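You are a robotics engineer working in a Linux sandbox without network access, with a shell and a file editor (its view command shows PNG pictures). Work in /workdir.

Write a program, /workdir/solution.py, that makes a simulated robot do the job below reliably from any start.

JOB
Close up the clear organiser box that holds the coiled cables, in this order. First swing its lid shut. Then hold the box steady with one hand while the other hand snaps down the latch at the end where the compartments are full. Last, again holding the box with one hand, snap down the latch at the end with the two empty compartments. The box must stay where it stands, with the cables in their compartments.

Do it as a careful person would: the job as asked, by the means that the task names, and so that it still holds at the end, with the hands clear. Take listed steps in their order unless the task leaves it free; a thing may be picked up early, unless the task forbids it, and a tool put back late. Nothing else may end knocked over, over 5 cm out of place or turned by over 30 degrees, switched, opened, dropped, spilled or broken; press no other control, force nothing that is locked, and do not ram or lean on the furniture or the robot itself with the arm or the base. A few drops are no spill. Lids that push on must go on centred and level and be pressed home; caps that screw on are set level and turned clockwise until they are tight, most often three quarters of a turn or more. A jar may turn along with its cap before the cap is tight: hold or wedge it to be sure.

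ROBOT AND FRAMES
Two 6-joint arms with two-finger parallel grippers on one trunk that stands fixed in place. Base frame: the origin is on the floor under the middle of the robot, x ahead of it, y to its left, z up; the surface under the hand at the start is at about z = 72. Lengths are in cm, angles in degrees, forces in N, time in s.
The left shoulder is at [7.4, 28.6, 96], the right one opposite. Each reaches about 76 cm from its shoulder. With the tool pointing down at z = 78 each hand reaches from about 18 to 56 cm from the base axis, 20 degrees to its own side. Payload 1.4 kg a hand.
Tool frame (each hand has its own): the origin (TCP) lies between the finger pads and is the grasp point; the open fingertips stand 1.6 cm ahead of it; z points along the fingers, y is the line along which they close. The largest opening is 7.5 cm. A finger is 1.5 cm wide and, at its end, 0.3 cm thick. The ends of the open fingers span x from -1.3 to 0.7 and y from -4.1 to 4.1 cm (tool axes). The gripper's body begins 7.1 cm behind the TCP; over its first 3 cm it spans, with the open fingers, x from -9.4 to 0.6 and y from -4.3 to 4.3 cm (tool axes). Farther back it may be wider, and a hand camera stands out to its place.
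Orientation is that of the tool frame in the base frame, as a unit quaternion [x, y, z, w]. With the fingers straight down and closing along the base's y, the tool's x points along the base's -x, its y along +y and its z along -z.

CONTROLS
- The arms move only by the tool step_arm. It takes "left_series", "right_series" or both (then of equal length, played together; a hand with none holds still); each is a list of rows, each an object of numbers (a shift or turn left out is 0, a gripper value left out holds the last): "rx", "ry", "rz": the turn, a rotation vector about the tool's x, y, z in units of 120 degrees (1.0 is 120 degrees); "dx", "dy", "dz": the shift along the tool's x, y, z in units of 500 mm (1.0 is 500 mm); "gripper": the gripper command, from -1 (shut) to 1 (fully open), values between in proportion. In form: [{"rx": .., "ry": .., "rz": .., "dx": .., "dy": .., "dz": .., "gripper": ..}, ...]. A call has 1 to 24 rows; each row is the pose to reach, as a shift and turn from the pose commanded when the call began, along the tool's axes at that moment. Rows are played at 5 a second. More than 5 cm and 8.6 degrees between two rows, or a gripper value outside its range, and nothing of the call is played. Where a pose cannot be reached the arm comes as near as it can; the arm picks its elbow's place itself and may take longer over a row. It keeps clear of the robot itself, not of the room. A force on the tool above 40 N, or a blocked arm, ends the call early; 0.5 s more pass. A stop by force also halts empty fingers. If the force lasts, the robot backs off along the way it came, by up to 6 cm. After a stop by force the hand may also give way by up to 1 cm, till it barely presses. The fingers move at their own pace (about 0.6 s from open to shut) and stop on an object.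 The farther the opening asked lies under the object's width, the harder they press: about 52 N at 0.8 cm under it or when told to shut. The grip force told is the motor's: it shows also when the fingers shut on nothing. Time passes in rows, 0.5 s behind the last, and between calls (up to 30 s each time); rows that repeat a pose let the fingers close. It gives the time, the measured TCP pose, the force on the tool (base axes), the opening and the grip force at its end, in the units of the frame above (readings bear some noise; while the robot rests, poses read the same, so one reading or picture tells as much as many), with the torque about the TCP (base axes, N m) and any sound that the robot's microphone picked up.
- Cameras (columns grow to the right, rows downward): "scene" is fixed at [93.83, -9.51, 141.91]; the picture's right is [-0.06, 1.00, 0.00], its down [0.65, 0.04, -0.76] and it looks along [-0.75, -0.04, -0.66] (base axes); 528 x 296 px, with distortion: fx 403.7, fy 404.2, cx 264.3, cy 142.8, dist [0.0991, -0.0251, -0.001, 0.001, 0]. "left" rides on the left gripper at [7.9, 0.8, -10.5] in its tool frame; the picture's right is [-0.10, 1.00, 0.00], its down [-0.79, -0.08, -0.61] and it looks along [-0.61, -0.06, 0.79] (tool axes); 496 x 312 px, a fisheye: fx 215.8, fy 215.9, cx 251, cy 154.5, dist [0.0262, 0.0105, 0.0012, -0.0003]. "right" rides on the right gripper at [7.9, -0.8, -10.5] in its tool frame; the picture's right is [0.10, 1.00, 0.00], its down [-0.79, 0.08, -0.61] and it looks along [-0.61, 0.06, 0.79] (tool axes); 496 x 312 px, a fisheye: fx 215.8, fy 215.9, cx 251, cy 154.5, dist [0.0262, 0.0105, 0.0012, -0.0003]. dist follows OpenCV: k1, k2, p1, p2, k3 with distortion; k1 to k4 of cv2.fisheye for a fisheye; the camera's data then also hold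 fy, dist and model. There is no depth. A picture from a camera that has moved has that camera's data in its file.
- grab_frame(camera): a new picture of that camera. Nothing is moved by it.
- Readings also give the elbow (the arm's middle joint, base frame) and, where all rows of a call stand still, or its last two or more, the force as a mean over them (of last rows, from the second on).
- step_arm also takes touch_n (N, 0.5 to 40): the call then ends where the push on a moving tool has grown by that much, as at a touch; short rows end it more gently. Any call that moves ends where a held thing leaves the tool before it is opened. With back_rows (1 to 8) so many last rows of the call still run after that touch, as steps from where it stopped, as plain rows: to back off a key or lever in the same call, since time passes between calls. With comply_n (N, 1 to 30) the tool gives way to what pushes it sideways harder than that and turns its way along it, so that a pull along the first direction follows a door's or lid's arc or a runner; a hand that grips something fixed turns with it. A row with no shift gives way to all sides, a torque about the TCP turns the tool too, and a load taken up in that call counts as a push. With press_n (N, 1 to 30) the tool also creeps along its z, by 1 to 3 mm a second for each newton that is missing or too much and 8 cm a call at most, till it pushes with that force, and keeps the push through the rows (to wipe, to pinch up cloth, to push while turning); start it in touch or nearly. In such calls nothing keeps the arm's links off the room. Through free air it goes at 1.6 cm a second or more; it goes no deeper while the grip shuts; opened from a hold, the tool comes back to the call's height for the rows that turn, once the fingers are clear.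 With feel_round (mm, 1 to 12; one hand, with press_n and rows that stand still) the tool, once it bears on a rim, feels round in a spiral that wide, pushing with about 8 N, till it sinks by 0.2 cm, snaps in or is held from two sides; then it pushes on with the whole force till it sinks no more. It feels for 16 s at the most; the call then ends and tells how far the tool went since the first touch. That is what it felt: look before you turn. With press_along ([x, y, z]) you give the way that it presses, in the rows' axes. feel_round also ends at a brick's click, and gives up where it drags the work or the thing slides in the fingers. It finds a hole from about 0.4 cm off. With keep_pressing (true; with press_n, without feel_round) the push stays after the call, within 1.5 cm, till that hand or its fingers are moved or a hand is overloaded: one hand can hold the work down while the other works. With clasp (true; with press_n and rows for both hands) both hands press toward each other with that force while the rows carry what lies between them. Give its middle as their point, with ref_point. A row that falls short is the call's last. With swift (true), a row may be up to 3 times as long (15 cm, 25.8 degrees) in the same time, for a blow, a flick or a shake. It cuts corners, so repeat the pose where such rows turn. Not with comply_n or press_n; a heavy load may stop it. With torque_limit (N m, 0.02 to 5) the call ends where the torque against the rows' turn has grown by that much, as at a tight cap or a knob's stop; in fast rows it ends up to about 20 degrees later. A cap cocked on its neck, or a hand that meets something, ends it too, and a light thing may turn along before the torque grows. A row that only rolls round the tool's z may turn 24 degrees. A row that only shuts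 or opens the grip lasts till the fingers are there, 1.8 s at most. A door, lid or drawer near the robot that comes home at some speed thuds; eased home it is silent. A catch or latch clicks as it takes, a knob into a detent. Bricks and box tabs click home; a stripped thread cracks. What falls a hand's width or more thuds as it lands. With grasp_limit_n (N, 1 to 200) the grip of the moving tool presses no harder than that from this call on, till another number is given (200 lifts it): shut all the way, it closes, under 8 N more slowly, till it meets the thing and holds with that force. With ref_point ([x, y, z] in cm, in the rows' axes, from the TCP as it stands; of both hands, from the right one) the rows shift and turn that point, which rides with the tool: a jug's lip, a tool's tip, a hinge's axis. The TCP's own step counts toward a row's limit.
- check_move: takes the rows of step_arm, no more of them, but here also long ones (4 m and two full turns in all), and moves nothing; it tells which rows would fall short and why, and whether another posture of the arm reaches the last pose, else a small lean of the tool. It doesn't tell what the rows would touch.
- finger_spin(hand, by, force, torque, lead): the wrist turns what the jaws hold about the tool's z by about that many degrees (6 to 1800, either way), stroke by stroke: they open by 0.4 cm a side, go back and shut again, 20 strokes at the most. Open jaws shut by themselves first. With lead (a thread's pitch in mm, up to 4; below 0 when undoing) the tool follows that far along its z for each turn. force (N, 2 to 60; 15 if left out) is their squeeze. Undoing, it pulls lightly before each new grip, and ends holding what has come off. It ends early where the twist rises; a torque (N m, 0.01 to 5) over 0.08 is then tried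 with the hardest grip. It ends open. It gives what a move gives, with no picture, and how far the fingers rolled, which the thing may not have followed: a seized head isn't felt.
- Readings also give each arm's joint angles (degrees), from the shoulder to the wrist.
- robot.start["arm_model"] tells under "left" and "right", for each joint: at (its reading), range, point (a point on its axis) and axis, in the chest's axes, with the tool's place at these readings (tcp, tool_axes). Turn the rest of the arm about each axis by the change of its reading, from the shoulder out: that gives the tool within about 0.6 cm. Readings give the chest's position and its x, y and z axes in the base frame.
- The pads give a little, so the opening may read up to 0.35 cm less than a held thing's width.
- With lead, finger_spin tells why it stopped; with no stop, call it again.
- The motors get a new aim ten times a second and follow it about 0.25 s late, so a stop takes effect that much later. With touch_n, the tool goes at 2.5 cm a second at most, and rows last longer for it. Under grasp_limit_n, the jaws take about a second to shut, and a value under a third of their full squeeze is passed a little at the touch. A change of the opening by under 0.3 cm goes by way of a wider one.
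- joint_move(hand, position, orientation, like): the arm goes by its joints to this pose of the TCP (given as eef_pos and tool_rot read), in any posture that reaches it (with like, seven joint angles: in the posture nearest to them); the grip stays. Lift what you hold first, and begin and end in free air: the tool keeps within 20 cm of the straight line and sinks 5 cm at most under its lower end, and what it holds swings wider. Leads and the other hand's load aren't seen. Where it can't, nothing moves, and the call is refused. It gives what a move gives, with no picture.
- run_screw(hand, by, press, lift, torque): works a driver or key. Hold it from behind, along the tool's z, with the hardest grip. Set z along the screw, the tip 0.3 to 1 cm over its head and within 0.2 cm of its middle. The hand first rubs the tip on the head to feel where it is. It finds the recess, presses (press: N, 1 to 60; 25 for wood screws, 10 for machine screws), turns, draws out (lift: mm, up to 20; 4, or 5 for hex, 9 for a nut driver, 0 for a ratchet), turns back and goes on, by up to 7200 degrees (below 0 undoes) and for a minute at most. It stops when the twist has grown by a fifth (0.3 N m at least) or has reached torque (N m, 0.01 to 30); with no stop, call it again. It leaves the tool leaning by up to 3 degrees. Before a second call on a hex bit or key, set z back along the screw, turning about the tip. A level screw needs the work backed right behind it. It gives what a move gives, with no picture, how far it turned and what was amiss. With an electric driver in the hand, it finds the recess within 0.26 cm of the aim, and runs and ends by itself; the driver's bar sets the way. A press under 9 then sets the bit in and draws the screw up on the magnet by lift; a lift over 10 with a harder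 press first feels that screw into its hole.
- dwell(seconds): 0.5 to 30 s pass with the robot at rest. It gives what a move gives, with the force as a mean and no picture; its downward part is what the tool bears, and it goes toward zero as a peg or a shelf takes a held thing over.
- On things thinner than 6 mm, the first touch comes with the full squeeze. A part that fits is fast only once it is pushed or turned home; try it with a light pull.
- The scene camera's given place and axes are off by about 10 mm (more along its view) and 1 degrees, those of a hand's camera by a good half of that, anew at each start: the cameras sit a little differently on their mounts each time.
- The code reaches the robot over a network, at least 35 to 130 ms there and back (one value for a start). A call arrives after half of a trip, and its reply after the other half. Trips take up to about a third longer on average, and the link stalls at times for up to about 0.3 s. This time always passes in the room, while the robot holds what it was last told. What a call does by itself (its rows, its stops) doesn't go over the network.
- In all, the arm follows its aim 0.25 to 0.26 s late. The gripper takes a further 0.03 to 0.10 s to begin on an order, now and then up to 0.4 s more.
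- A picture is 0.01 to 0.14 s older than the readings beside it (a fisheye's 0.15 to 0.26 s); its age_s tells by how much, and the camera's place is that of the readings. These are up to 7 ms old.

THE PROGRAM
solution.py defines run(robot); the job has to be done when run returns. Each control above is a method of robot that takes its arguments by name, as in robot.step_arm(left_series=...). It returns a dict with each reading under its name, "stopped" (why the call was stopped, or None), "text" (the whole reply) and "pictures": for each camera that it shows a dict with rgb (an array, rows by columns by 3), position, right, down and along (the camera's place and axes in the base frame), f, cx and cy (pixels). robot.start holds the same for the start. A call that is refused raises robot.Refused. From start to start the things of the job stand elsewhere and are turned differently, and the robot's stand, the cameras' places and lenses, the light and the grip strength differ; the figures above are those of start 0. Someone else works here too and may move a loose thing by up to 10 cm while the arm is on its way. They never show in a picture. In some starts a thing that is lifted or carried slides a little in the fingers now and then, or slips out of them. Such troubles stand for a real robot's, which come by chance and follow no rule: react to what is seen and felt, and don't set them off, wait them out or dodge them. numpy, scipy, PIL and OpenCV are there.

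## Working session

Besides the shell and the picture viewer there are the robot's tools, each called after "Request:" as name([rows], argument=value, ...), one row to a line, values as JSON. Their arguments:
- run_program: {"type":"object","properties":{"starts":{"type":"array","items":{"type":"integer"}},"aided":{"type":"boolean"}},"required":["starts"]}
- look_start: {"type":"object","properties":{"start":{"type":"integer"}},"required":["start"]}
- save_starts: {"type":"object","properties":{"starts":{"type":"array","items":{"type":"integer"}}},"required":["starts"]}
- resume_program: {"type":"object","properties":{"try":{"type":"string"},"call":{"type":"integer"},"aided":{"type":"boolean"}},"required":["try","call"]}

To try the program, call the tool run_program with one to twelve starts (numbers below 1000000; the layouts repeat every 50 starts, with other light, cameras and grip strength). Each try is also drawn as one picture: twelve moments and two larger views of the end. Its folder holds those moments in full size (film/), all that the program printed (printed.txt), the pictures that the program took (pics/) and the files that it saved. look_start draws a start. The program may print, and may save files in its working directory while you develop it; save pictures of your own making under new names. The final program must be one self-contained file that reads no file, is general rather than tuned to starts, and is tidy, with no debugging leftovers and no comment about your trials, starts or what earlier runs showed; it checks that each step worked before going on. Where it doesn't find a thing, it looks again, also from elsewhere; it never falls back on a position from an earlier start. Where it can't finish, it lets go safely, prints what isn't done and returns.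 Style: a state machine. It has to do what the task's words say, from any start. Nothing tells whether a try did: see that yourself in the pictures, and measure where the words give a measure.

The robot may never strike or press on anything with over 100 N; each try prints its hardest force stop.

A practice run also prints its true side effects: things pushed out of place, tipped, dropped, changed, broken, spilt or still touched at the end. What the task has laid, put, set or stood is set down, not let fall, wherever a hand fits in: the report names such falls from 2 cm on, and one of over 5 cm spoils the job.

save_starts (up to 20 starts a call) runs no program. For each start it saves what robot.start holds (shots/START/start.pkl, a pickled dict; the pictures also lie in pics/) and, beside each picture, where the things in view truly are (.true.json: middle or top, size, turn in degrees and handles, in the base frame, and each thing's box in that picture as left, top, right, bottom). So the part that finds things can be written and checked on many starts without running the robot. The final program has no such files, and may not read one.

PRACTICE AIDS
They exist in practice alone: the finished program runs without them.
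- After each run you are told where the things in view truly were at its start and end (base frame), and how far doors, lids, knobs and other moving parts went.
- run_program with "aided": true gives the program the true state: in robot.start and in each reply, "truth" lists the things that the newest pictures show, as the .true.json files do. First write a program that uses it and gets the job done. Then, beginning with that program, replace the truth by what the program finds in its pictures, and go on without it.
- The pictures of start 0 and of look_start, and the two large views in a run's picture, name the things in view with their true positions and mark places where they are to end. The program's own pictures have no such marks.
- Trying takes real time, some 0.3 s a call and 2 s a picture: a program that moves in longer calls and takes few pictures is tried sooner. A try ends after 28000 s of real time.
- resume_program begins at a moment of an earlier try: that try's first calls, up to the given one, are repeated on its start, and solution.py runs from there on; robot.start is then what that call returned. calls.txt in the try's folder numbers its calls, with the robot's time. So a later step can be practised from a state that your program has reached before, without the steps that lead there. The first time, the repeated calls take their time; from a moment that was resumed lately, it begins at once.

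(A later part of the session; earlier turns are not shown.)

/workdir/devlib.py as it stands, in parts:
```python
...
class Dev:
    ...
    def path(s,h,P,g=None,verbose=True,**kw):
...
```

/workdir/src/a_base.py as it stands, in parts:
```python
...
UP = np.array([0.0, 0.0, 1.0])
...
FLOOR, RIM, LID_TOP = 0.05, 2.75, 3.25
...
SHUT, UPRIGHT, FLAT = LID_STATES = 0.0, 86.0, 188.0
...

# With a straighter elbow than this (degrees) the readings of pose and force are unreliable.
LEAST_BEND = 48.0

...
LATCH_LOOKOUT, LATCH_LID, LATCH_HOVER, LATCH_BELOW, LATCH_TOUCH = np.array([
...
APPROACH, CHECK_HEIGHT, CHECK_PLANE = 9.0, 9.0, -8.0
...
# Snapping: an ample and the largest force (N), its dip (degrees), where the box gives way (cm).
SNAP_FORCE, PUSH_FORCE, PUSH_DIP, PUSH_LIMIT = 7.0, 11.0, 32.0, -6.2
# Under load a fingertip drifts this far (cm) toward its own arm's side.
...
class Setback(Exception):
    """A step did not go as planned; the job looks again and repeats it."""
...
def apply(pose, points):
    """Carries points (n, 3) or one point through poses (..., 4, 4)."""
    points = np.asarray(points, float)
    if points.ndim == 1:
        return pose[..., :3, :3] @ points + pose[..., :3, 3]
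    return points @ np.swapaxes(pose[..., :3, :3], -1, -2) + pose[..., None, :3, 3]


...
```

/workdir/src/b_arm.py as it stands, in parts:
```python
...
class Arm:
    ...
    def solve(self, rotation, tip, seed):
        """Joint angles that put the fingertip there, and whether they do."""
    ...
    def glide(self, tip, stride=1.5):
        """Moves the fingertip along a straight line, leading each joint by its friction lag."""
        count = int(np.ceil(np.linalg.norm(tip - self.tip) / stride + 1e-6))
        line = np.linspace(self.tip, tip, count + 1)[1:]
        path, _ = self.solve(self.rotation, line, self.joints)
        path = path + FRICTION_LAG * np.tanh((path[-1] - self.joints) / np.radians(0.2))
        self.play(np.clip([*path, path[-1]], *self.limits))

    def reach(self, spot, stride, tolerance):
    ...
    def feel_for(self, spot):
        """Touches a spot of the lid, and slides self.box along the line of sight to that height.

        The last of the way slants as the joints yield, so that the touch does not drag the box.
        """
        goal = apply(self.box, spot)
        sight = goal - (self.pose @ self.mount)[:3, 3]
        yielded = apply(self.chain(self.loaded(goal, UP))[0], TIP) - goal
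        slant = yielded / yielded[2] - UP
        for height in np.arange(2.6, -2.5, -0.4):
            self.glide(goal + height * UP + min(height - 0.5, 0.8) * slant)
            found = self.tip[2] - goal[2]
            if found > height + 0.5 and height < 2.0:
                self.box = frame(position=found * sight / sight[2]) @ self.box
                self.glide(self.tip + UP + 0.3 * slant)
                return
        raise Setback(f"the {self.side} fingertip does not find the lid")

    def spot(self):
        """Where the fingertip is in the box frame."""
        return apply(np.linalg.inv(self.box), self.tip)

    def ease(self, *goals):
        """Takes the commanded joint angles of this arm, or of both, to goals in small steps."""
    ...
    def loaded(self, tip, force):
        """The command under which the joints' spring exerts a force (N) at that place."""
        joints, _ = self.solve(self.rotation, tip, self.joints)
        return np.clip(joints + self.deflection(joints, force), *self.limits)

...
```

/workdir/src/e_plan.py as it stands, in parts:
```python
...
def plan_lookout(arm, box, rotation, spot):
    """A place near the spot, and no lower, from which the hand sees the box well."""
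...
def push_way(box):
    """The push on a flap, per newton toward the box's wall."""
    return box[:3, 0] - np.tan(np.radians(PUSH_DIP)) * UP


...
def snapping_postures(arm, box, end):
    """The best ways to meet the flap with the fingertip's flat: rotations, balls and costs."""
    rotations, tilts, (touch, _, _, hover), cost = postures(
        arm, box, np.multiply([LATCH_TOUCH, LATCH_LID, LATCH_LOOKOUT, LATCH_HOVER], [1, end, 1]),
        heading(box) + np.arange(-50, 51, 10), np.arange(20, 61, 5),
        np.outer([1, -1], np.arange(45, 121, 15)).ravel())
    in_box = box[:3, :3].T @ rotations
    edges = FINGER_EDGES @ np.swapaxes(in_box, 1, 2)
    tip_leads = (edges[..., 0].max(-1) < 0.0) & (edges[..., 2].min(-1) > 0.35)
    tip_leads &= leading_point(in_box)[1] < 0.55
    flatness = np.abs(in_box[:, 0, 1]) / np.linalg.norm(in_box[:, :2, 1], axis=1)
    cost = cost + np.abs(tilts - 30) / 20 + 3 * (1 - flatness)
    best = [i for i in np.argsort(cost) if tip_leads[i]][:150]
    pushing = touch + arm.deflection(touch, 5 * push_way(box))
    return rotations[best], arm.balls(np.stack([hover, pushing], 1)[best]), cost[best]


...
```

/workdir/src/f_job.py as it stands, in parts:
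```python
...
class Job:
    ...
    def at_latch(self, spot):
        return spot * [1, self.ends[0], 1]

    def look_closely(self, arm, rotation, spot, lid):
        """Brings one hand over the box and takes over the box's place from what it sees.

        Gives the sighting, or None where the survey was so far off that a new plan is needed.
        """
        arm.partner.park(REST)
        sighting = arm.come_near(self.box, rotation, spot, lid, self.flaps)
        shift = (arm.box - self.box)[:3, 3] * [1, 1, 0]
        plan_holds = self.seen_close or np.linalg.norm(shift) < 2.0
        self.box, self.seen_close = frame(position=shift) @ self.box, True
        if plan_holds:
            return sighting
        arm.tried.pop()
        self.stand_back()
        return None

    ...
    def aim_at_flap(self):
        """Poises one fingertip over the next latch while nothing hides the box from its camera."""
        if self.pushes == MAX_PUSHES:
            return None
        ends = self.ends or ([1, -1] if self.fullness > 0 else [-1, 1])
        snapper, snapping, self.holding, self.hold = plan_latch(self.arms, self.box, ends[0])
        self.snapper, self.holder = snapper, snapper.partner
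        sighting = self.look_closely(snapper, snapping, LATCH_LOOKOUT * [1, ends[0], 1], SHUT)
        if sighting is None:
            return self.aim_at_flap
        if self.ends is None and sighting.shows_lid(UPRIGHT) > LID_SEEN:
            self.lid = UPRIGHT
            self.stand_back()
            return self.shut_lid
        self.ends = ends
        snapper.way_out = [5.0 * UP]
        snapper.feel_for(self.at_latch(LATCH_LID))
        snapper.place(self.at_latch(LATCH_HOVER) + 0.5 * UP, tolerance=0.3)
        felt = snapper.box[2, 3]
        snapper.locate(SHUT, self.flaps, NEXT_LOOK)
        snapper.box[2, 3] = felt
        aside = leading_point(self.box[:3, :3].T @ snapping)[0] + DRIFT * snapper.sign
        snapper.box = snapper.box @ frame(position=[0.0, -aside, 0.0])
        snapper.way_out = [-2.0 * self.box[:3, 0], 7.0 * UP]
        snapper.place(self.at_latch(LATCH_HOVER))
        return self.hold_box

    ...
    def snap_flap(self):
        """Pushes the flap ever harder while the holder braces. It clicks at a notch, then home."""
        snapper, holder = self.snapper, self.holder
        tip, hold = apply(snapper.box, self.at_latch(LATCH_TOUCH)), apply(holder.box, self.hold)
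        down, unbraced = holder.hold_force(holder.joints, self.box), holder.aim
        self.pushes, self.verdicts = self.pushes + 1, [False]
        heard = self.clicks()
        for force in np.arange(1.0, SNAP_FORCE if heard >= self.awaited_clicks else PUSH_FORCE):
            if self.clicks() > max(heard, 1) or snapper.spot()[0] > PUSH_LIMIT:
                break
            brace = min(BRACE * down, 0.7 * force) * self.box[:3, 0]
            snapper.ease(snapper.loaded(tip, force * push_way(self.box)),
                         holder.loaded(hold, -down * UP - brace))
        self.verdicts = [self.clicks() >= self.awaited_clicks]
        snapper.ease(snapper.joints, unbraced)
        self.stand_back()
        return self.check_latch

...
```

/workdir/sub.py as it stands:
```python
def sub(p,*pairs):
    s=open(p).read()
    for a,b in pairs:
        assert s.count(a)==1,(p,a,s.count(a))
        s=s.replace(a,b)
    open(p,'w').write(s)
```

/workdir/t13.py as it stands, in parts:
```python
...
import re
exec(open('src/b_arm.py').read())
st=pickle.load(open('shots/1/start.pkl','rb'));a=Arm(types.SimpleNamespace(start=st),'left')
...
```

```bash
cd /workdir; export OMP_NUM_THREADS=1 OPENBLAS_NUM_THREADS=1; python - <<'E'
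from sub import sub
sub('src/a_base.py',
("""LATCH_LOOKOUT, LATCH_LID, LATCH_HOVER, LATCH_BELOW, LATCH_TOUCH = np.array([
    [-8.4, 5.55, 8.5], [-5.1, 5.55, LID_TOP], [-8.3, 5.55, 5.0], [-7.6, 5.55, 0.85], [-7.3, 5.55, 0.85]])""",
"""LATCH_LOOKOUT, LATCH_LID, LATCH_HOVER, LATCH_BELOW, LATCH_TOUCH = np.array([
    [-8.4, 5.55, 8.5], [-5.1, 5.55, 3.75], [-8.3, 5.55, 5.3], [-7.6, 5.55, 1.55], [-7.3, 5.55, 1.55]])"""),
("= 7.0, 11.0, 32.0, -6.2","= 7.0, 11.0, 25.0, -6.2"),
("""# With a straighter elbow than this (degrees) the readings of pose and force are unreliable.
LEAST_BEND = 48.0""","""# The elbow's least bend (degrees) in a plan, and where the readings of pose become unreliable.
LEAST_BEND, STRETCHED = 48.0, 34.0"""))
sub('src/b_arm.py',
("""        path, _ = self.solve(self.rotation, line, self.joints)
""","""        path, _ = self.solve(self.rotation, line, self.joints)
        if path[-1, 2] < min(np.radians(STRETCHED), self.joints[2] - 0.1):
            raise Setback(f"the {self.side} arm would have to stretch too far")
"""),
("np.arange(2.6, -2.5, -0.4)","np.arange(2.2, -3.0, -0.4)"),("min(height - 0.5, 0.8) * slant","min(height, 0.8) * slant"),("height + 0.5 and height < 2.0","height + 0.5 and height < 1.6"))
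sub('src/e_plan.py',("+ 3 * (1 - flatness)","+ 5 * (1 - flatness)"))
sub('src/f_job.py',
("""        plan_holds = self.seen_close or np.linalg.norm(shift) < 2.0
""","""        if self.seen_close and np.linalg.norm(shift) > 3.5:
            raise Setback("two close looks show the box in different places")
        plan_holds = self.seen_close or np.linalg.norm(shift) < 2.0
"""),
("""        sighting = self.look_closely(snapper, snapping, LATCH_LOOKOUT * [1, ends[0], 1], SHUT)
""","""        lookout = plan_lookout(snapper, self.box, snapping, LATCH_LOOKOUT * [1, ends[0], 1])
        sighting = self.look_closely(snapper, snapping, lookout, SHUT)
"""),
("""        tip, hold = apply(snapper.box, self.at_latch(LATCH_TOUCH)), apply(holder.box, self.hold)
""","""        spot = aim = self.at_latch(LATCH_TOUCH)
"""),
("""            snapper.ease(snapper.loaded(tip, force * push_way(self.box)),
                         holder.loaded(hold, -down * UP - brace))
""","""            snapper.ease(snapper.loaded(apply(snapper.box, aim), force * push_way(self.box)),
                         holder.loaded(apply(holder.box, self.hold), -down * UP - brace))
            aim = aim + (spot - snapper.spot()) * [0.0, 0.6, 0.6]
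"""))
E
sh build.sh x_dev.py; python plan_test.py 32 1 5 12 7 19 | cut -d'|' -f2-
```

```text
 R b50 t50 r-45 e62 / L b-28 t15 r0 e71 (4,6) F9 g9 gap3 l-7.4 | R b50 t45 r-60 e100 / L b-23 t10 r0 e69 (2,3) F10 g9 gap3 l-7.8 16s
 R b50 t55 r-60 e66 / L b-41 t10 r-0 e67 (4,6) F10 g10 gap7 l-7.4 | R b50 t45 r-60 e99 / L b-22 t5 r0 e65 (2,3) F11 g10 gap4 l-7.8 16s
 L b-40 t30 r-120 e132 / R b106 t35 r-50 e60 (2,3) F7 g6 gap6 l-7.3 | R b50 t40 r-60 e111 / L b-29 t5 r-0 e62 (2,3) F11 g10 gap4 l-7.9 18s
 L b-40 t30 r-120 e135 / R b107 t35 r-50 e60 (2,3) F7 g6 gap6 l-7.4 | R b50 t40 r-60 e110 / L b-28 t5 r-0 e70 (2,3) F11 g10 gap3 l-7.8 18s
 L b-40 t30 r-120 e144 / R b106 t25 r-50 e66 (4,3) F8 g7 gap6 l-7.4 | R b50 t40 r-60 e123 / L b-34 t5 r0 e67 (4,3) F11 g10 gap6 l-7.8 19s
 L b-50 t45 r60 e74 / R b70 t40 r-50 e55 (-3,0) F5 g4 gap2 l-8.7 | L b-50 t55 r60 e77 / R b79 t45 r-50 e61 (-0,6) F6 g6 gap2 r-8.2 11s
```

Request:
run_program(starts=[182,101,55,219], aided=true)

```text
start 182: the program ran to its end; ended at 198 s after 126 calls; force stops 0; side effects: none; picture: runs/036_start182/film.png
truly, at the start (base frame, cm): organiser box lid middle [55.2, 13.3, 81.3], turned to 86.3 degrees (shut 0.0, open 200.0); clear organiser box middle [48.4, 15.1, 73.3], turned -105.0 degrees; coiled ivory cable small plug middle [43.0, 15.7, 73.6], turned 160.0 degrees; right bench drawer middle [28.0, -20.7, 59.3], slid to 0.0 (shut 0.0, open 36.0); red cable middle [65.5, -41.0, 72.2]; front left coiled white cable wide plug middle [45.9, 22.8, 73.4], turned 18.0 degrees; coiled ivory cable middle [45.4, 16.1, 72.7]; coiled ivory cable wide plug middle [47.0, 15.3, 73.3], turned -166.0 degrees; front left coiled white cable middle [47.4, 22.0, 72.7]; front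 left coiled white cable small plug middle [49.2, 23.7, 73.4], turned 19.0 degrees; back middle coiled white cable wide plug middle [50.2, 14.3, 73.3], turned 23.0 degrees; back left coiled white cable small plug middle [52.2, 22.7, 73.5], turned 109.0 degrees; back left coiled white cable wide plug middle [53.0, 19.1, 73.6], turned 113.0 degrees; back middle coiled white cable middle [51.8, 13.9, 72.7]; back middle coiled white cable small plug middle [53.2, 15.8, 73.4], turned 27.0 degrees; back left coiled white cable middle [53.6, 21.0, 72.7]
truly, at the end (base frame, cm): organiser box lid middle [48.7, 15.0, 75.3], turned to -0.0 degrees (shut 0.0, open 200.0); clear organiser box middle [48.5, 15.1, 73.3], turned -105.0 degrees; left organiser box latch middle [43.7, 22.1, 74.4], turned to 0.0 degrees (shut 0.0, open 110.0); right organiser box latch middle [40.9, 11.3, 74.4], turned to 0.0 degrees (shut 0.0, open 110.0); front left coiled white cable wide plug middle [46.0, 22.7, 73.4], turned 20.0 degrees; front left coiled white cable small plug middle [49.3, 23.7, 73.3], turned 18.0 degrees; front left coiled white cable middle [47.5, 22.0, 72.7]; back left coiled white cable small plug middle [52.3, 22.8, 73.5], turned 108.0 degrees; coiled ivory cable small plug middle [43.1, 15.7, 73.5], turned 160.0 degrees; coiled ivory cable middle [45.5, 16.0, 72.7]; back left coiled white cable middle [53.6, 21.0, 72.7]; coiled ivory cable wide plug middle [47.1, 15.3, 73.3], turned -165.0 degrees; back left coiled white cable wide plug middle [53.1, 19.2, 73.4], turned 114.0 degrees; back middle coiled white cable wide plug middle [50.3, 14.2, 73.3], turned 24.0 degrees; right white pillow middle [19.4, -69.7, 79.4]; back middle coiled white cable small plug middle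 [53.4, 15.8, 73.3], turned 24.0 degrees
truly, parts that move: organiser box lid turns from 0 (shut) to 200 (open) degrees: 86.3 at the start, -0 to 86.3 on the way, -0 at the end; right bench drawer slides from 0 (shut) to 360 (open) mm: 0 at the start, 0 to 0 on the way, 0 at the end; left organiser box latch turns from 0 (shut) to 110 (open) degrees: 88 at the start, -0 to 88 on the way, 0 at the end; right organiser box latch turns from 0 (shut) to 110 (open) degrees: 88 at the start, -0 to 91.2 on the way, 0 at the end; left bench drawer slides from 0 (shut) to 360 (open) mm: 0 at the start, 0 to 0 on the way, 0 at the end
The box is closed up.

start 101: the program ran to its end; ended at 237 s after 156 calls; force stops 0; side effects: none; picture: runs/036_start101/film.png
truly, at the start (base frame, cm): organiser box lid middle [53.6, 14.5, 81.3], turned to 81.1 degrees (shut 0.0, open 200.0); clear organiser box middle [47.4, 16.2, 73.3], turned -105.0 degrees; left organiser box latch middle [53.6, 20.3, 88.5], turned to 88.0 degrees (shut 0.0, open 110.0); right organiser box latch middle [50.7, 9.5, 88.5], turned to 88.0 degrees (shut 0.0, open 110.0); coiled ivory cable small plug middle [41.9, 16.7, 73.6], turned 160.0 degrees; front left coiled white cable wide plug middle [44.7, 23.9, 73.4], turned 15.0 degrees; red cable middle [65.5, -41.0, 72.2]; right bench drawer middle [28.0, -20.7, 59.3], slid to 0.0 (shut 0.0, open 36.0); front left coiled white cable middle [46.4, 23.1, 72.7]; coiled ivory cable middle [44.4, 17.1, 72.8]; front left coiled white cable small plug middle [48.2, 24.8, 73.4], turned 18.0 degrees; coiled ivory cable wide plug middle [45.9, 16.3, 73.4], turned -165.0 degrees; back left coiled white cable small plug middle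 [50.9, 23.4, 73.5], turned 121.0 degrees; back middle coiled white cable wide plug middle [49.2, 15.2, 73.4], turned 25.0 degrees; back left coiled white cable wide plug middle [52.2, 20.3, 74.1], turned 117.0 degrees; back middle coiled white cable small plug middle [52.2, 16.9, 73.7], turned 26.0 degrees
truly, at the end (base frame, cm): organiser box lid middle [47.7, 16.3, 75.3], turned to -0.0 degrees (shut 0.0, open 200.0); clear organiser box middle [47.5, 16.3, 73.3], turned -105.0 degrees; left organiser box latch middle [42.8, 23.4, 74.4], turned to 0.0 degrees (shut 0.0, open 110.0); right organiser box latch middle [39.9, 12.5, 74.4], turned to 0.0 degrees (shut 0.0, open 110.0); front left coiled white cable wide plug middle [44.9, 24.1, 73.4], turned 16.0 degrees; front left coiled white cable small plug middle [48.4, 24.9, 73.4], turned 17.0 degrees; front left coiled white cable middle [46.5, 23.3, 72.7]; back left coiled white cable small plug middle [51.1, 23.7, 73.4], turned 119.0 degrees; coiled ivory cable small plug middle [42.1, 16.9, 73.6], turned 160.0 degrees; coiled ivory cable middle [44.6, 17.2, 72.7]; back left coiled white cable middle [52.6, 22.2, 72.7]; coiled ivory cable wide plug middle [46.1, 16.5, 73.4], turned -164.0 degrees; back left coiled white cable wide plug middle [52.5, 20.5, 73.6], turned 123.0 degrees; back middle coiled white cable wide plug middle [49.4, 15.4, 73.4], turned 26.0 degrees; back middle coiled white cable small plug middle [52.5, 17.1, 73.5], turned 24.0 degrees; back middle coiled white cable middle [51.0, 15.2, 72.7]
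truly, parts that move: organiser box lid turns from 0 (shut) to 200 (open) degrees: 81.1 at the start, -0 to 81.1 on the way, -0 at the end; left organiser box latch turns from 0 (shut) to 110 (open) degrees: 88 at the start, -0 to 88 on the way, 0 at the end; right organiser box latch turns from 0 (shut) to 110 (open) degrees: 88 at the start, -0 to 88 on the way, 0 at the end; right bench drawer slides from 0 (shut) to 360 (open) mm: 0 at the start, 0 to 0 on the way, 0 at the end; left bench drawer slides from 0 (shut) to 360 (open) mm: 0 at the start, 0 to 0 on the way, 0 at the end
Setback: the right arm fell short of a pose
The box is closed up.

start 55: the program ran to its end; ended at 218 s after 131 calls; force stops 0; side effects: none; picture: runs/036_start55/film.png
truly, at the start (base frame, cm): organiser box lid middle [52.3, 9.1, 81.3], turned to 86.2 degrees (shut 0.0, open 200.0); clear organiser box middle [45.5, 10.9, 73.3], turned -105.0 degrees; front left coiled white cable wide plug middle [42.9, 18.7, 73.4], turned 15.0 degrees; coiled ivory cable small plug middle [40.1, 11.5, 73.5], turned 161.0 degrees; front left coiled white cable small plug middle [46.3, 19.5, 73.3], turned 18.0 degrees; front left coiled white cable middle [44.5, 17.9, 72.7]; coiled ivory cable middle [42.6, 11.9, 72.7]; back left coiled white cable small plug middle [49.2, 18.4, 73.6], turned 115.0 degrees; coiled ivory cable wide plug middle [44.2, 10.8, 73.4], turned -173.0 degrees; back left coiled white cable wide plug middle [50.2, 15.0, 73.7], turned 112.0 degrees; back middle coiled white cable wide plug middle [47.3, 9.7, 73.4], turned 29.0 degrees; back left coiled white cable middle [50.7, 16.8, 72.7]; back middle coiled white cable small plug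 middle [50.4, 11.7, 73.7], turned 27.0 degrees; back middle coiled white cable middle [48.9, 9.8, 72.8]
truly, at the end (base frame, cm): organiser box lid middle [45.9, 10.9, 75.3], turned to -0.0 degrees (shut 0.0, open 200.0); clear organiser box middle [45.7, 11.0, 73.3], turned -105.0 degrees; right organiser box latch middle [38.1, 7.2, 74.4], turned to 0.0 degrees (shut 0.0, open 110.0); front left coiled white cable wide plug middle [43.1, 18.8, 73.5], turned 15.0 degrees; front left coiled white cable small plug middle [46.6, 19.6, 73.3], turned 15.0 degrees; front left coiled white cable middle [44.6, 18.0, 72.7]; back left coiled white cable small plug middle [49.4, 18.6, 73.4], turned 112.0 degrees; back left coiled white cable middle [50.8, 16.8, 72.7]; red cable middle [62.0, -44.5, 72.2]; coiled ivory cable small plug middle [40.3, 11.6, 73.4], turned 161.0 degrees; back left coiled white cable wide plug middle [50.4, 15.1, 73.5], turned 114.0 degrees; coiled ivory cable middle [42.8, 11.9, 72.7]; coiled ivory cable wide plug middle [44.4, 10.8, 73.5], turned -172.0 degrees; back middle coiled white cable small plug middle [50.8, 11.6, 73.3], turned 19.0 degrees; back middle coiled white cable wide plug middle [47.5, 9.7, 73.4], turned 30.0 degrees; back middle coiled white cable middle [49.0, 9.8, 72.7]
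truly, parts that move: organiser box lid turns from 0 (shut) to 200 (open) degrees: 86.2 at the start, -0 to 86.2 on the way, -0 at the end; right bench drawer slides from 0 (shut) to 360 (open) mm: 0 at the start, 0 to 0 on the way, 0 at the end; left organiser box latch turns from 0 (shut) to 110 (open) degrees: 88 at the start, -0 to 88 on the way, 0 at the end; left bench drawer slides from 0 (shut) to 360 (open) mm: 0 at the start, 0 to 0 on the way, 0 at the end; right organiser box latch turns from 0 (shut) to 110 (open) degrees: 88 at the start, -0 to 88 on the way, 0 at the end
The box is closed up.

start 219: the program ran to its end; ended at 289 s after 181 calls; force stops 0; side effects: none; picture: runs/036_start219/film.png
truly, at the start (base frame, cm): organiser box lid middle [74.0, -5.6, 81.3], turned to 86.2 degrees (shut 0.0, open 200.0); clear organiser box middle [67.3, -3.8, 73.3], turned -105.0 degrees; right bench drawer middle [31.5, -24.2, 59.3], slid to 0.0 (shut 0.0, open 36.0)
truly, at the end (base frame, cm): organiser box lid middle [68.3, -3.8, 75.3], turned to -0.0 degrees (shut 0.0, open 200.0); clear organiser box middle [68.1, -3.7, 73.3], turned -103.0 degrees; right organiser box latch middle [60.6, -7.7, 74.4], turned to 0.0 degrees (shut 0.0, open 110.0); right white pillow middle [22.9, -73.2, 79.4]; red cable middle [69.0, -44.5, 72.2]
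truly, parts that move: organiser box lid turns from 0 (shut) to 200 (open) degrees: 86.2 at the start, -0 to 86.6 on the way, -0 at the end; right bench drawer slides from 0 (shut) to 360 (open) mm: 0 at the start, 0 to 0 on the way, 0 at the end; fan speed dial turns from 0 (shut) to 240 (open) degrees: 0 at the start, 0 to 0 on the way, 0 at the end; left lamp switch turns from -7 (shut) to 7 (open) degrees: -7 at the start, -7 to -7 on the way, -7 at the end; left bench drawer slides from 0 (shut) to 360 (open) mm: 0 at the start, 0 to 0 on the way, 0 at the end; left organiser box latch turns from 0 (shut) to 110 (open) degrees: 88 at the start, -0 to 88 on the way, 0 at the end; right organiser box latch turns from 0 (shut) to 110 (open) degrees: 110 at the start, 0 to 110 on the way, 0 at the end
Setback: the latch has not snapped
The box is closed up.
```

```bash
cd /workdir; python pt.py 036; python lg.py 036 | grep -v "== survey"|cut -c1-200
```

```text
036/101 r t50 e66 fold 15.7 z1.92 | first z1.99 | last 15° u-7.22 dv-0.22 z1.94 F3.8,-2.5 | n 4 OK slide 0.0
036/101 r t40 e92 fold 16.0 z1.40 | first z1.41 | last 15° u-7.26 dv-0.20 z1.41 F2.7,-1.0 | n 4 OK slide 0.0
036/182 r t50 e68 fold 16.0 z1.52 | first z1.42 | last 12° u-7.29 dv-0.30 z1.37 F3.0,-1.2 | n 4 OK slide 0.1
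036/182 l t30 e141 fold 15.9 z1.54 | first z1.48 | last 15° u-7.46 dv+0.09 z1.49 F3.6,-2.2 | n 4 OK slide 0.0
036/219 l t50 e79 fold 16.0 z1.65 | first z1.69 | last 13° u-7.38 dv+0.27 z1.30 F5.4,-2.8 | n 6 OK slide 0.0
036/219 l t45 e76 fold 84.8 z1.72 | first z2.29 | last 80° u-6.20 dv+0.43 z1.81 F2.7,-1.9 | n 4 FAIL slide 0.0
036/219 l t55 e84 fold 16.0 z1.39 | first z2.10 | last 11° u-7.12 dv+0.10 z1.73 F6.6,-4.0 | n 4 OK slide 0.0
036/55 l t30 e134 fold 16.0 z1.54 | first z1.56 | last 14° u-7.26 dv+0.21 z1.55 F3.9,-1.8 | n 5 OK slide 0.1
036/55 r t40 e111 fold 16.0 z1.64 | first z1.52 | last 15° u-7.27 dv-0.37 z1.49 F4.0,-2.2 | n 5 OK slide 0.0
#### 036_start101
7r:0.49 felt[0.05 -0.82 0.49] 8r:0.40 chg[-0.1, 0.99, -0.04] 9l:0.51 click > !! the right arm fell short of a pose
13r:0.38 felt[0. -1.65 0.62] 14r:0.32 chg[0.08, 1.49, -0.12] 15l:0.51 fold[0, 15.7, 87.9][-7.51 5.83 1.92] click 16l:0.50 > BULGE 0.52 cam [-6.5 8.46 21.62] [0, 0, 87.9] d[0. 0.] 0 p-1,-1,-1
17r:0.46 felt[-0.02 -0.17 0.17] 18r:0.38 chg[-0.12, 0.67, -0.24] 19l:0.53 click fold[0, 0, 16.0][-7.71 -5.72 1.4 ] click 20r:0.42 > BULGE 0.38 cam [-6.5 -8.64 20.81] [0, 0, 0] d[0.07 0.12] 0 p-2,-2,-1
  END 236.5 [0, 0, 0] d[0.07 0.12] 0 p-2,-2,-1
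#### 036_start182
11r:0.48 felt[-0.02 -0.76 0.53] 12r:0.41 chg[-0.28, 0.76, -0.1] 13l:0.51 click fold[0, 16.0, 91.2][-7.82 5.55 1.52] click 14l:0.50 > BULGE 0.31 cam [-6.41 10.1 21.4 ] [0, 0, 91.2] d[0.1 0.03] 0 p0,-2,
15l:0.44 felt[-0. 0. 0.01] 16l:0.48 chg[0.03, -0.51, 0.07] 17r:0.39 click fold[0, 0, 15.9][-7.54 -5.51 1.54] click 18l:0.42 > BULGE 0.30 cam [-8.22 -8.52 18.36] [0, 0, 0] d[0.1 0.03] 0 p-1,-3,-1
  END 197.7 [0, 0, 0] d[0.1 0.03] 0 p-1,-3,-1
#### 036_start219
12l:0.33 felt[0.02 -0.17 -0.16] 13l:0.38 chg[-0.47, -0.47, -0.1] 14r:0.45 click fold[0, 16.0, 110.0][-7.62 5.6 1.65] click 15l:0.44 > BULGE 0.25 cam [-6.5 8.44 19.41] [0, 0, 110.0] d[0.84 0.34] 2 p1,-
16l:0.36 felt[-1.1 0.3 1.57] 17l:0.39 chg[0.63, -0.62, -0.21] 18r:0.33 fold[0, 0, 84.8][-7.67 -5.52 1.72] 19r:0.47 > BULGE 1.98 cam [-6.5 -10.1 19.36] [0, 0, 76.8] d[0.75 0.31] 2 p-1,-6,-2
  !! the latch has not snapped
23l:0.37 felt[0.07 0.06 -0.07] 24l:0.37 chg[-0.02, -0.48, 0.03] 25r:0.34 click fold[0, 0, 16.0][-7.83 -5.61 1.39] click 26r:0.40 > BULGE 0.30 cam [-8.27 0.43 16.42] [0, 0, 0] d[0.75 0.31] 2 p-1,-7,-2
  END 288.4 [0, 0, 0] d[0.75 0.31] 2 p-1,-7,-2
#### 036_start55
12l:0.46 felt[0.14 0.05 -0.25] 13l:0.45 chg[-0.26, 0.13, 0.18] 14r:0.30 click fold[0, 16.0, 88][-7.62 5.41 1.54] click 15l:0.53 > BULGE 0.40 cam [-6.5 12.92 20.73] [0, 0, 88] d[0.1 0.03] 0 p-2,-2,-2
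16r:0.41 felt[-0.25 -0.58 0.62] 17r:0.37 chg[0.24, 0.48, -0.23] 18l:0.50 click fold[0, 0, 16.0][-7.62 -5.39 1.64] click 19l:0.52 > BULGE 0.25 cam [-6.5 -10.11 20.89] [0, 0, 0] d[0.17 0.15] 0 p-3,-8,-3
  END 217.6 [0, 0, 0] d[0.17 0.15] 0 p-3,-8,-3
```

```bash
cd /workdir; grep -hE "steps|FELT" runs/036_start219/log.txt | tr -s ' ' | cut -c1-170; python lg.py 036_start219 full | grep -E "see (16|17|23|24) " | cut -c1-150; echo; python lg.py 036_start101 full | sed -n 3,16p | cut -c1-175; grep -h "out of reach" runs/036_start101/log.txt | cut -c1-260
```

```text
 steps 2.2/0.01 1.8/0.07 1.4/-0.03 1.0/0.12 0.6/0.23 0.2/0.06 -0.2/0.05 -0.6/0.43 -1.0/0.84 0.8/0.58 [-0.0, 88.0, None] d[0.75 0.32] 3 p2,1,2
 FELT [ 0.02 -0.17 -0.16] at [-4.95 5.6 3.59] [-2.36 0.86 1.11] e62 [-0.0, 88.0, None] d[0.75 0.32] 3 p2,1,2
 steps 2.2/0.33 1.8/-0.04 1.4/0.06 1.0/0.57 2.6/0.06 [-0.0, 0.0, 110.0] d[0.84 0.34] 2 p1,-3,-1
 FELT [-1.1 0.3 1.57] at [-4.42 -5.75 5.32] [ 0.91 -0.69 -0.87] e50 [-0.0, 0.0, 110.0] d[0.84 0.34] 2 p1,-3,-1
 steps 2.2/-0.01 1.8/0.36 1.4/0.16 1.0/0.03 0.6/0.16 0.2/-0.03 -0.2/0.33 -0.6/0.53 0.9/-0.77 [-0.0, 0.0, 76.8] d[0.75 0.31] 2 p-1,-6,-2
 FELT [ 0.07 0.06 -0.07] at [-5.23 -5.53 3.68] [ 4.42 -1.31 -3.52] e72 [-0.0, 0.0, 76.8] d[0.75 0.31] 2 p-1,-6,-2
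see 16 left q 0.36 lid -0 u0.05 chg [0.13 -0.07 1.19] vs true [-0.21 -0.57 1.19] skew [0.1 -4.4 -0.8] tilt 45 e63
see 17 left q 0.39 lid -0 u0.05 chg [0.63 -0.62 -0.21] vs true [-0.69 -0.88 2.55] skew [-0.1 -0.6 -1.3] tilt 45 e76
see 23 left q 0.37 lid -0 u0.10 chg [-0.66 1.2 1.22] vs true [-0.07 -0.39 1.22] skew [-0.3 -2.5 -1.6] tilt 55 e69
see 24 left q 0.37 lid -0 u0.02 chg [-0.02 -0.48 0.03] vs true [-0.02 -0.81 1.18] skew [-0.1 -3.3 -2.3] tilt 55 e84

== prepare 15.7 [0, 88, 88] d[0. 0.] 0 p0,0,0
== survey 19.4 [0, 88, 88] d[0. 0.] 0 p0,0,0 [48. 15.72] -13.2 true [47.63 16.14] -15.0 lid 0 full 0.47
see 7 right q 0.49 lid -0 u0.04 chg [-0.84 1.14 0.83] vs true [-0.42 0.8 0.83] skew [1.9 -1.9 -2.1] tilt 50 e83
steps 2.2/0.13 1.8/0.62 1.4/0.30 1.0/0.37 0.6/0.14 0.2/0.29 -0.2/0.69 1.5/0.05 [0, 88, 88] d[0. 0.] 0 p0,0,0
FELT [0.05 -0.82 0.49] at [-4.98 5.93 4.24] [-0.04 -0.09 -0.43] e54 [0, 88, 88] d[0. 0.] 0 p0,0,0
see 8 right q 0.40 lid -0 u0.01 chg [-0.1 0.99 -0.04] vs true [-0.47 0.96 1.28] skew [2. -1.6 -1.5] tilt 50 e64
== aim_at_flap 56.3 [0, 88, 88] d[0. 0.] 0 p0,0,0
see 9 left q 0.51 lid -0 u0.03 chg [0.78 -0.37 -0.25] vs true [0.37 0.45 -0.25] skew [-2.4 -1.4 0.8] tilt 5 e60
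press left [0, 88, 88] d[0. 0.] 0 p0,0,0 [1.58 5.49 3.82] [-0.07 0.04 -3.76]
press left [0, 88, 88] d[0. 0.] 0 p0,0,0 [1.56 5.43 3.62] [-0.04 0.11 -10.54]
== hold_box 68.0 [0, 88, 88] d[0. 0.] 0 p0,0,0 [1.58 5.49 3.82] [1.56 5.43 3.62] [-0.04 0.11 -10.54]
step_arm 70.2 N ['heard: click']
step_arm 78.0 N ['right hand out of reach, approached as far as the arm can: row 1 (row 1: the arm would meet the other arm; short by 0.3 cm and 0 degrees)']
!! the right arm fell short of a pose
      step_arm 78.0 None ['right hand out of reach, approached as far as the arm can: row 1 (row 1: the arm would meet the other arm; short by 0.3 cm and 0.0 degrees)']
```

```bash
cd /workdir && wc -l src/*.py && cat build.sh && cat src/a_base.py src/c_cam.py
```

```text
  125 src/a_base.py
  267 src/b_arm.py
   30 src/c_cam.py
  263 src/d_see.py
  159 src/e_plan.py
  226 src/f_job.py
   25 src/x_block.py
   34 src/x_coll.py
   84 src/x_collect.py
   89 src/x_dev.py
   28 src/x_fric.py
   23 src/x_load.py
 1353 total
cd /workdir/src; cat a_base.py c_cam.py d_see.py b_arm.py e_plan.py f_job.py "$@" > ../solution.py; cd ..; python -c "import ast;ast.parse(open('solution.py').read())"
from itertools import product

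import cv2
import numpy as np
from scipy.ndimage import maximum_filter, median_filter
from scipy.spatial.distance import cdist
from scipy.spatial.transform import Rotation
from scipy.special import softmax
from scipy.stats import theilslopes

SIDES = {"left": 1.0, "right": -1.0}
UP = np.array([0.0, 0.0, 1.0])
BENCH_Z = 72.0
RANDOM = np.random.default_rng(0)

# The box in its own frame (cm): origin on the bench under its middle, x from the latches
# to the hinge, y to the left, z up.
HALF, FOOT, CORNER, DIVIDER = (6.5, 10.15), (6.4, 10.1), 0.7, 3.4
FLOOR, RIM, LID_TOP = 0.05, 2.75, 3.25
HINGE = np.array([6.6, 0.0, 2.7])
LID_EDGE = np.array([-HALF[0], 0.0, 3.0])
SHUT, UPRIGHT, FLAT = LID_STATES = 0.0, 86.0, 188.0
LATCH_PIVOT = np.array([-6.6, 5.55, 3.07])
FLAP_LENGTH, FLAP_WIDTH, WINDOW = 1.95, 1.9, (0.5, -0.85, -1.4)
FLAP_OPEN, FLUSH_BULGE = 88.0, 0.53

# The hand in its tool frame (cm): the shut fingertips, and balls (x, y, z, radius) round it.
TIP = np.array([0.1, 0.0, 1.6])
HAND_BALLS = np.array([
    [-1.5, 0, -2.5, 2.0], [-3.3, 0, -5.2, 3.4], [-1.5, 3, -8.5, 2.5], [-1.5, -3, -8.5, 2.5],
    [-7, 3, -8.5, 2.5], [-7, -3, -8.5, 2.5], [-4.4, 0, -12.5, 3.8], [-4.4, 0, -17, 4.0],
    [8.3, 0, -11, 2.2], [3, 0, -13, 1.5]])
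BALL_RADII = np.r_[HAND_BALLS[:, 3], 6.0, np.full(7, 5.5)]
TIP_CORNERS = np.array([[x, y, z] for x, z in ((0.55, 1.6), (-0.95, 1.05)) for y in (-0.27, 0.27)])
FINGER_EDGES = np.array([[0, 0.28, -1], [0, -0.28, -1], [-1, 0.1, -1], [-1, -0.1, -1]])

# The joints: spring rate (N m per radian) and the lag that friction leaves (radians).
STIFFNESS = np.array([80.0, 80.0, 80.0, 10.0, 10.0, 10.0])
FRICTION_LAG = np.radians([0.25, 0.65, 0.55, 0.45, 0.35, 0.3])

# The elbow's least bend (degrees) in a plan, and where the readings of pose become unreliable.
LEAST_BEND, STRETCHED = 48.0, 34.0

# The fingertip's ways (cm): from the lid's top edge, and in the box frame for the left latch.
HOOK_LOOKOUT = np.array([-3.0, 0.0, 8.0])
HOOK_STROKE = np.array([[3.5, 0.0, 4.0], [3.3, 0.0, 1.0], [1.2, 0.0, -1.8], [-4.0, 0.0, -2.5]])
LATCH_LOOKOUT, LATCH_LID, LATCH_HOVER, LATCH_BELOW, LATCH_TOUCH = np.array([
    [-8.4, 5.55, 8.5], [-5.1, 5.55, 3.75], [-8.3, 5.55, 5.3], [-7.6, 5.55, 1.55], [-7.3, 5.55, 1.55]])
APPROACH, CHECK_HEIGHT, CHECK_PLANE = 9.0, 9.0, -8.0

# Places to rest at and to survey the bench from: the left fingertip, its bearing and its tilt.
REST = ((36, 40, 98), 0, 20)
LOOKOUTS = [((33, 24, 100), -35, 30), ((28, 34, 100), -50, 25), ((38, 18, 103), -10, 20)]

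# How widely a fit of the box searches: (lean, turn) in degrees and (across, up) in cm.
SURVEY_SPREAD, FINE_SPREAD = (2.0, 2.0, 0.8, 0.8), (1.0, 1.0, 0.5, 0.5)
FIRST_LOOK = [(3.0, 3.0, 2.0, 2.0), (4.0, 4.0, 3.0, 3.0), (4.0, 4.0, 2.0, 2.0), (2.5, 7.0, 6.0, 1.5)]
NEXT_LOOK = [(1.0, 1.0, 0.5, 0.2), (2.0, 2.0, 1.0, 0.2)]
GOOD_FIT, LID_SEEN = 0.22, 0.24

# Holding: the force (N), how far off its command may lie (cm), the share that braces the push.
HOLD_FORCE, MAX_GIVE, BRACE = 12.0, 7.8, 0.55
# Leaning farther along their closing line (a tangent), the fingers bear on their smooth backs.
PADS_BEAR = 0.8
# Snapping: an ample and the largest force (N), its dip (degrees), where the box gives way (cm).
SNAP_FORCE, PUSH_FORCE, PUSH_DIP, PUSH_LIMIT = 7.0, 11.0, 25.0, -6.2
# Under load a fingertip drifts this far (cm) toward its own arm's side.
DRIFT = 0.2

MAX_SETBACKS, MAX_STROKES, MAX_PUSHES = 10, 5, 4


class Setback(Exception):
    """A step did not go as planned; the job looks again and repeats it."""


# ---------------------------------------------------------------------------- geometry

def turn(vector):
    """Rotation matrices for rotation vectors in radians, of any leading shape."""
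    vector = np.asarray(vector, float)
    matrices = Rotation.from_rotvec(vector.reshape(-1, 3)).as_matrix()
    return matrices.reshape(vector.shape + (3,))


def about(axis, degrees):
    return turn(np.radians(degrees)[..., None] * np.eye(3)["xyz".index(axis)])


def rotation_vector(matrix):
    vectors = Rotation.from_matrix(matrix.reshape(-1, 3, 3)).as_rotvec()
    return vectors.reshape(matrix.shape[:-1])


def frame(rotation=np.eye(3), position=np.zeros(3)):
    shape = np.broadcast_shapes(np.shape(rotation)[:-2], np.shape(position)[:-1])
    result = np.zeros(shape + (4, 4))
    result[..., :3, :3], result[..., :3, 3], result[..., 3, 3] = rotation, position, 1.0
    return result


def pivot(rotation, centre):
    """The pose that turns about a point."""
    return frame(rotation, centre - rotation @ centre)


def apply(pose, points):
    """Carries points (n, 3) or one point through poses (..., 4, 4)."""
    points = np.asarray(points, float)
    if points.ndim == 1:
        return pose[..., :3, :3] @ points + pose[..., :3, 3]
    return points @ np.swapaxes(pose[..., :3, :3], -1, -2) + pose[..., None, :3, 3]


def heading(pose):
    return np.degrees(np.arctan2(pose[..., 1, 0], pose[..., 0, 0]))


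def grid(*axes):
    return [values.ravel() for values in np.meshgrid(*map(np.asarray, axes), indexing="ij")]


def tool_rotation(bearing, tilt, roll):
    """Fingers down, then leant outward along the bearing, then rolled about themselves."""
    return about("z", bearing) @ about("y", 180.0 - np.asarray(tilt)) @ about("z", roll)

# ---------------------------------------------------------------------------- pictures

def camera_pose(picture):
    axes = np.transpose([picture["right"], picture["down"], picture["along"]])
    return frame(Rotation.from_matrix(axes).as_matrix(), picture["position"])


def series(coefficients, value):
    """1 + c0 v + c1 v^2 + ..."""
    total = 0.0
    for coefficient in coefficients[::-1]:
        total = (total + float(coefficient)) * value
    return 1.0 + total


def project(picture, points):
    """Pixels of points given in the camera's axes."""
    x, y, z = np.moveaxis(points, -1, 0)
    k = picture["dist"]
    if picture["model"] == "fisheye":
        radius = np.hypot(x, y) + 1e-9
        angle = np.arctan2(radius, z)
        scale = angle * series(k, angle * angle) / radius
    else:
        z = np.maximum(z, 1.0)
        scale = series(k[:2], np.minimum((x * x + y * y) / (z * z), 1.0)) / z
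    fx, fy, cx, cy = (float(picture[name]) for name in ("f", "fy", "cx", "cy"))
    return np.stack([fx * x * scale + cx, fy * y * scale + cy], -1)
```

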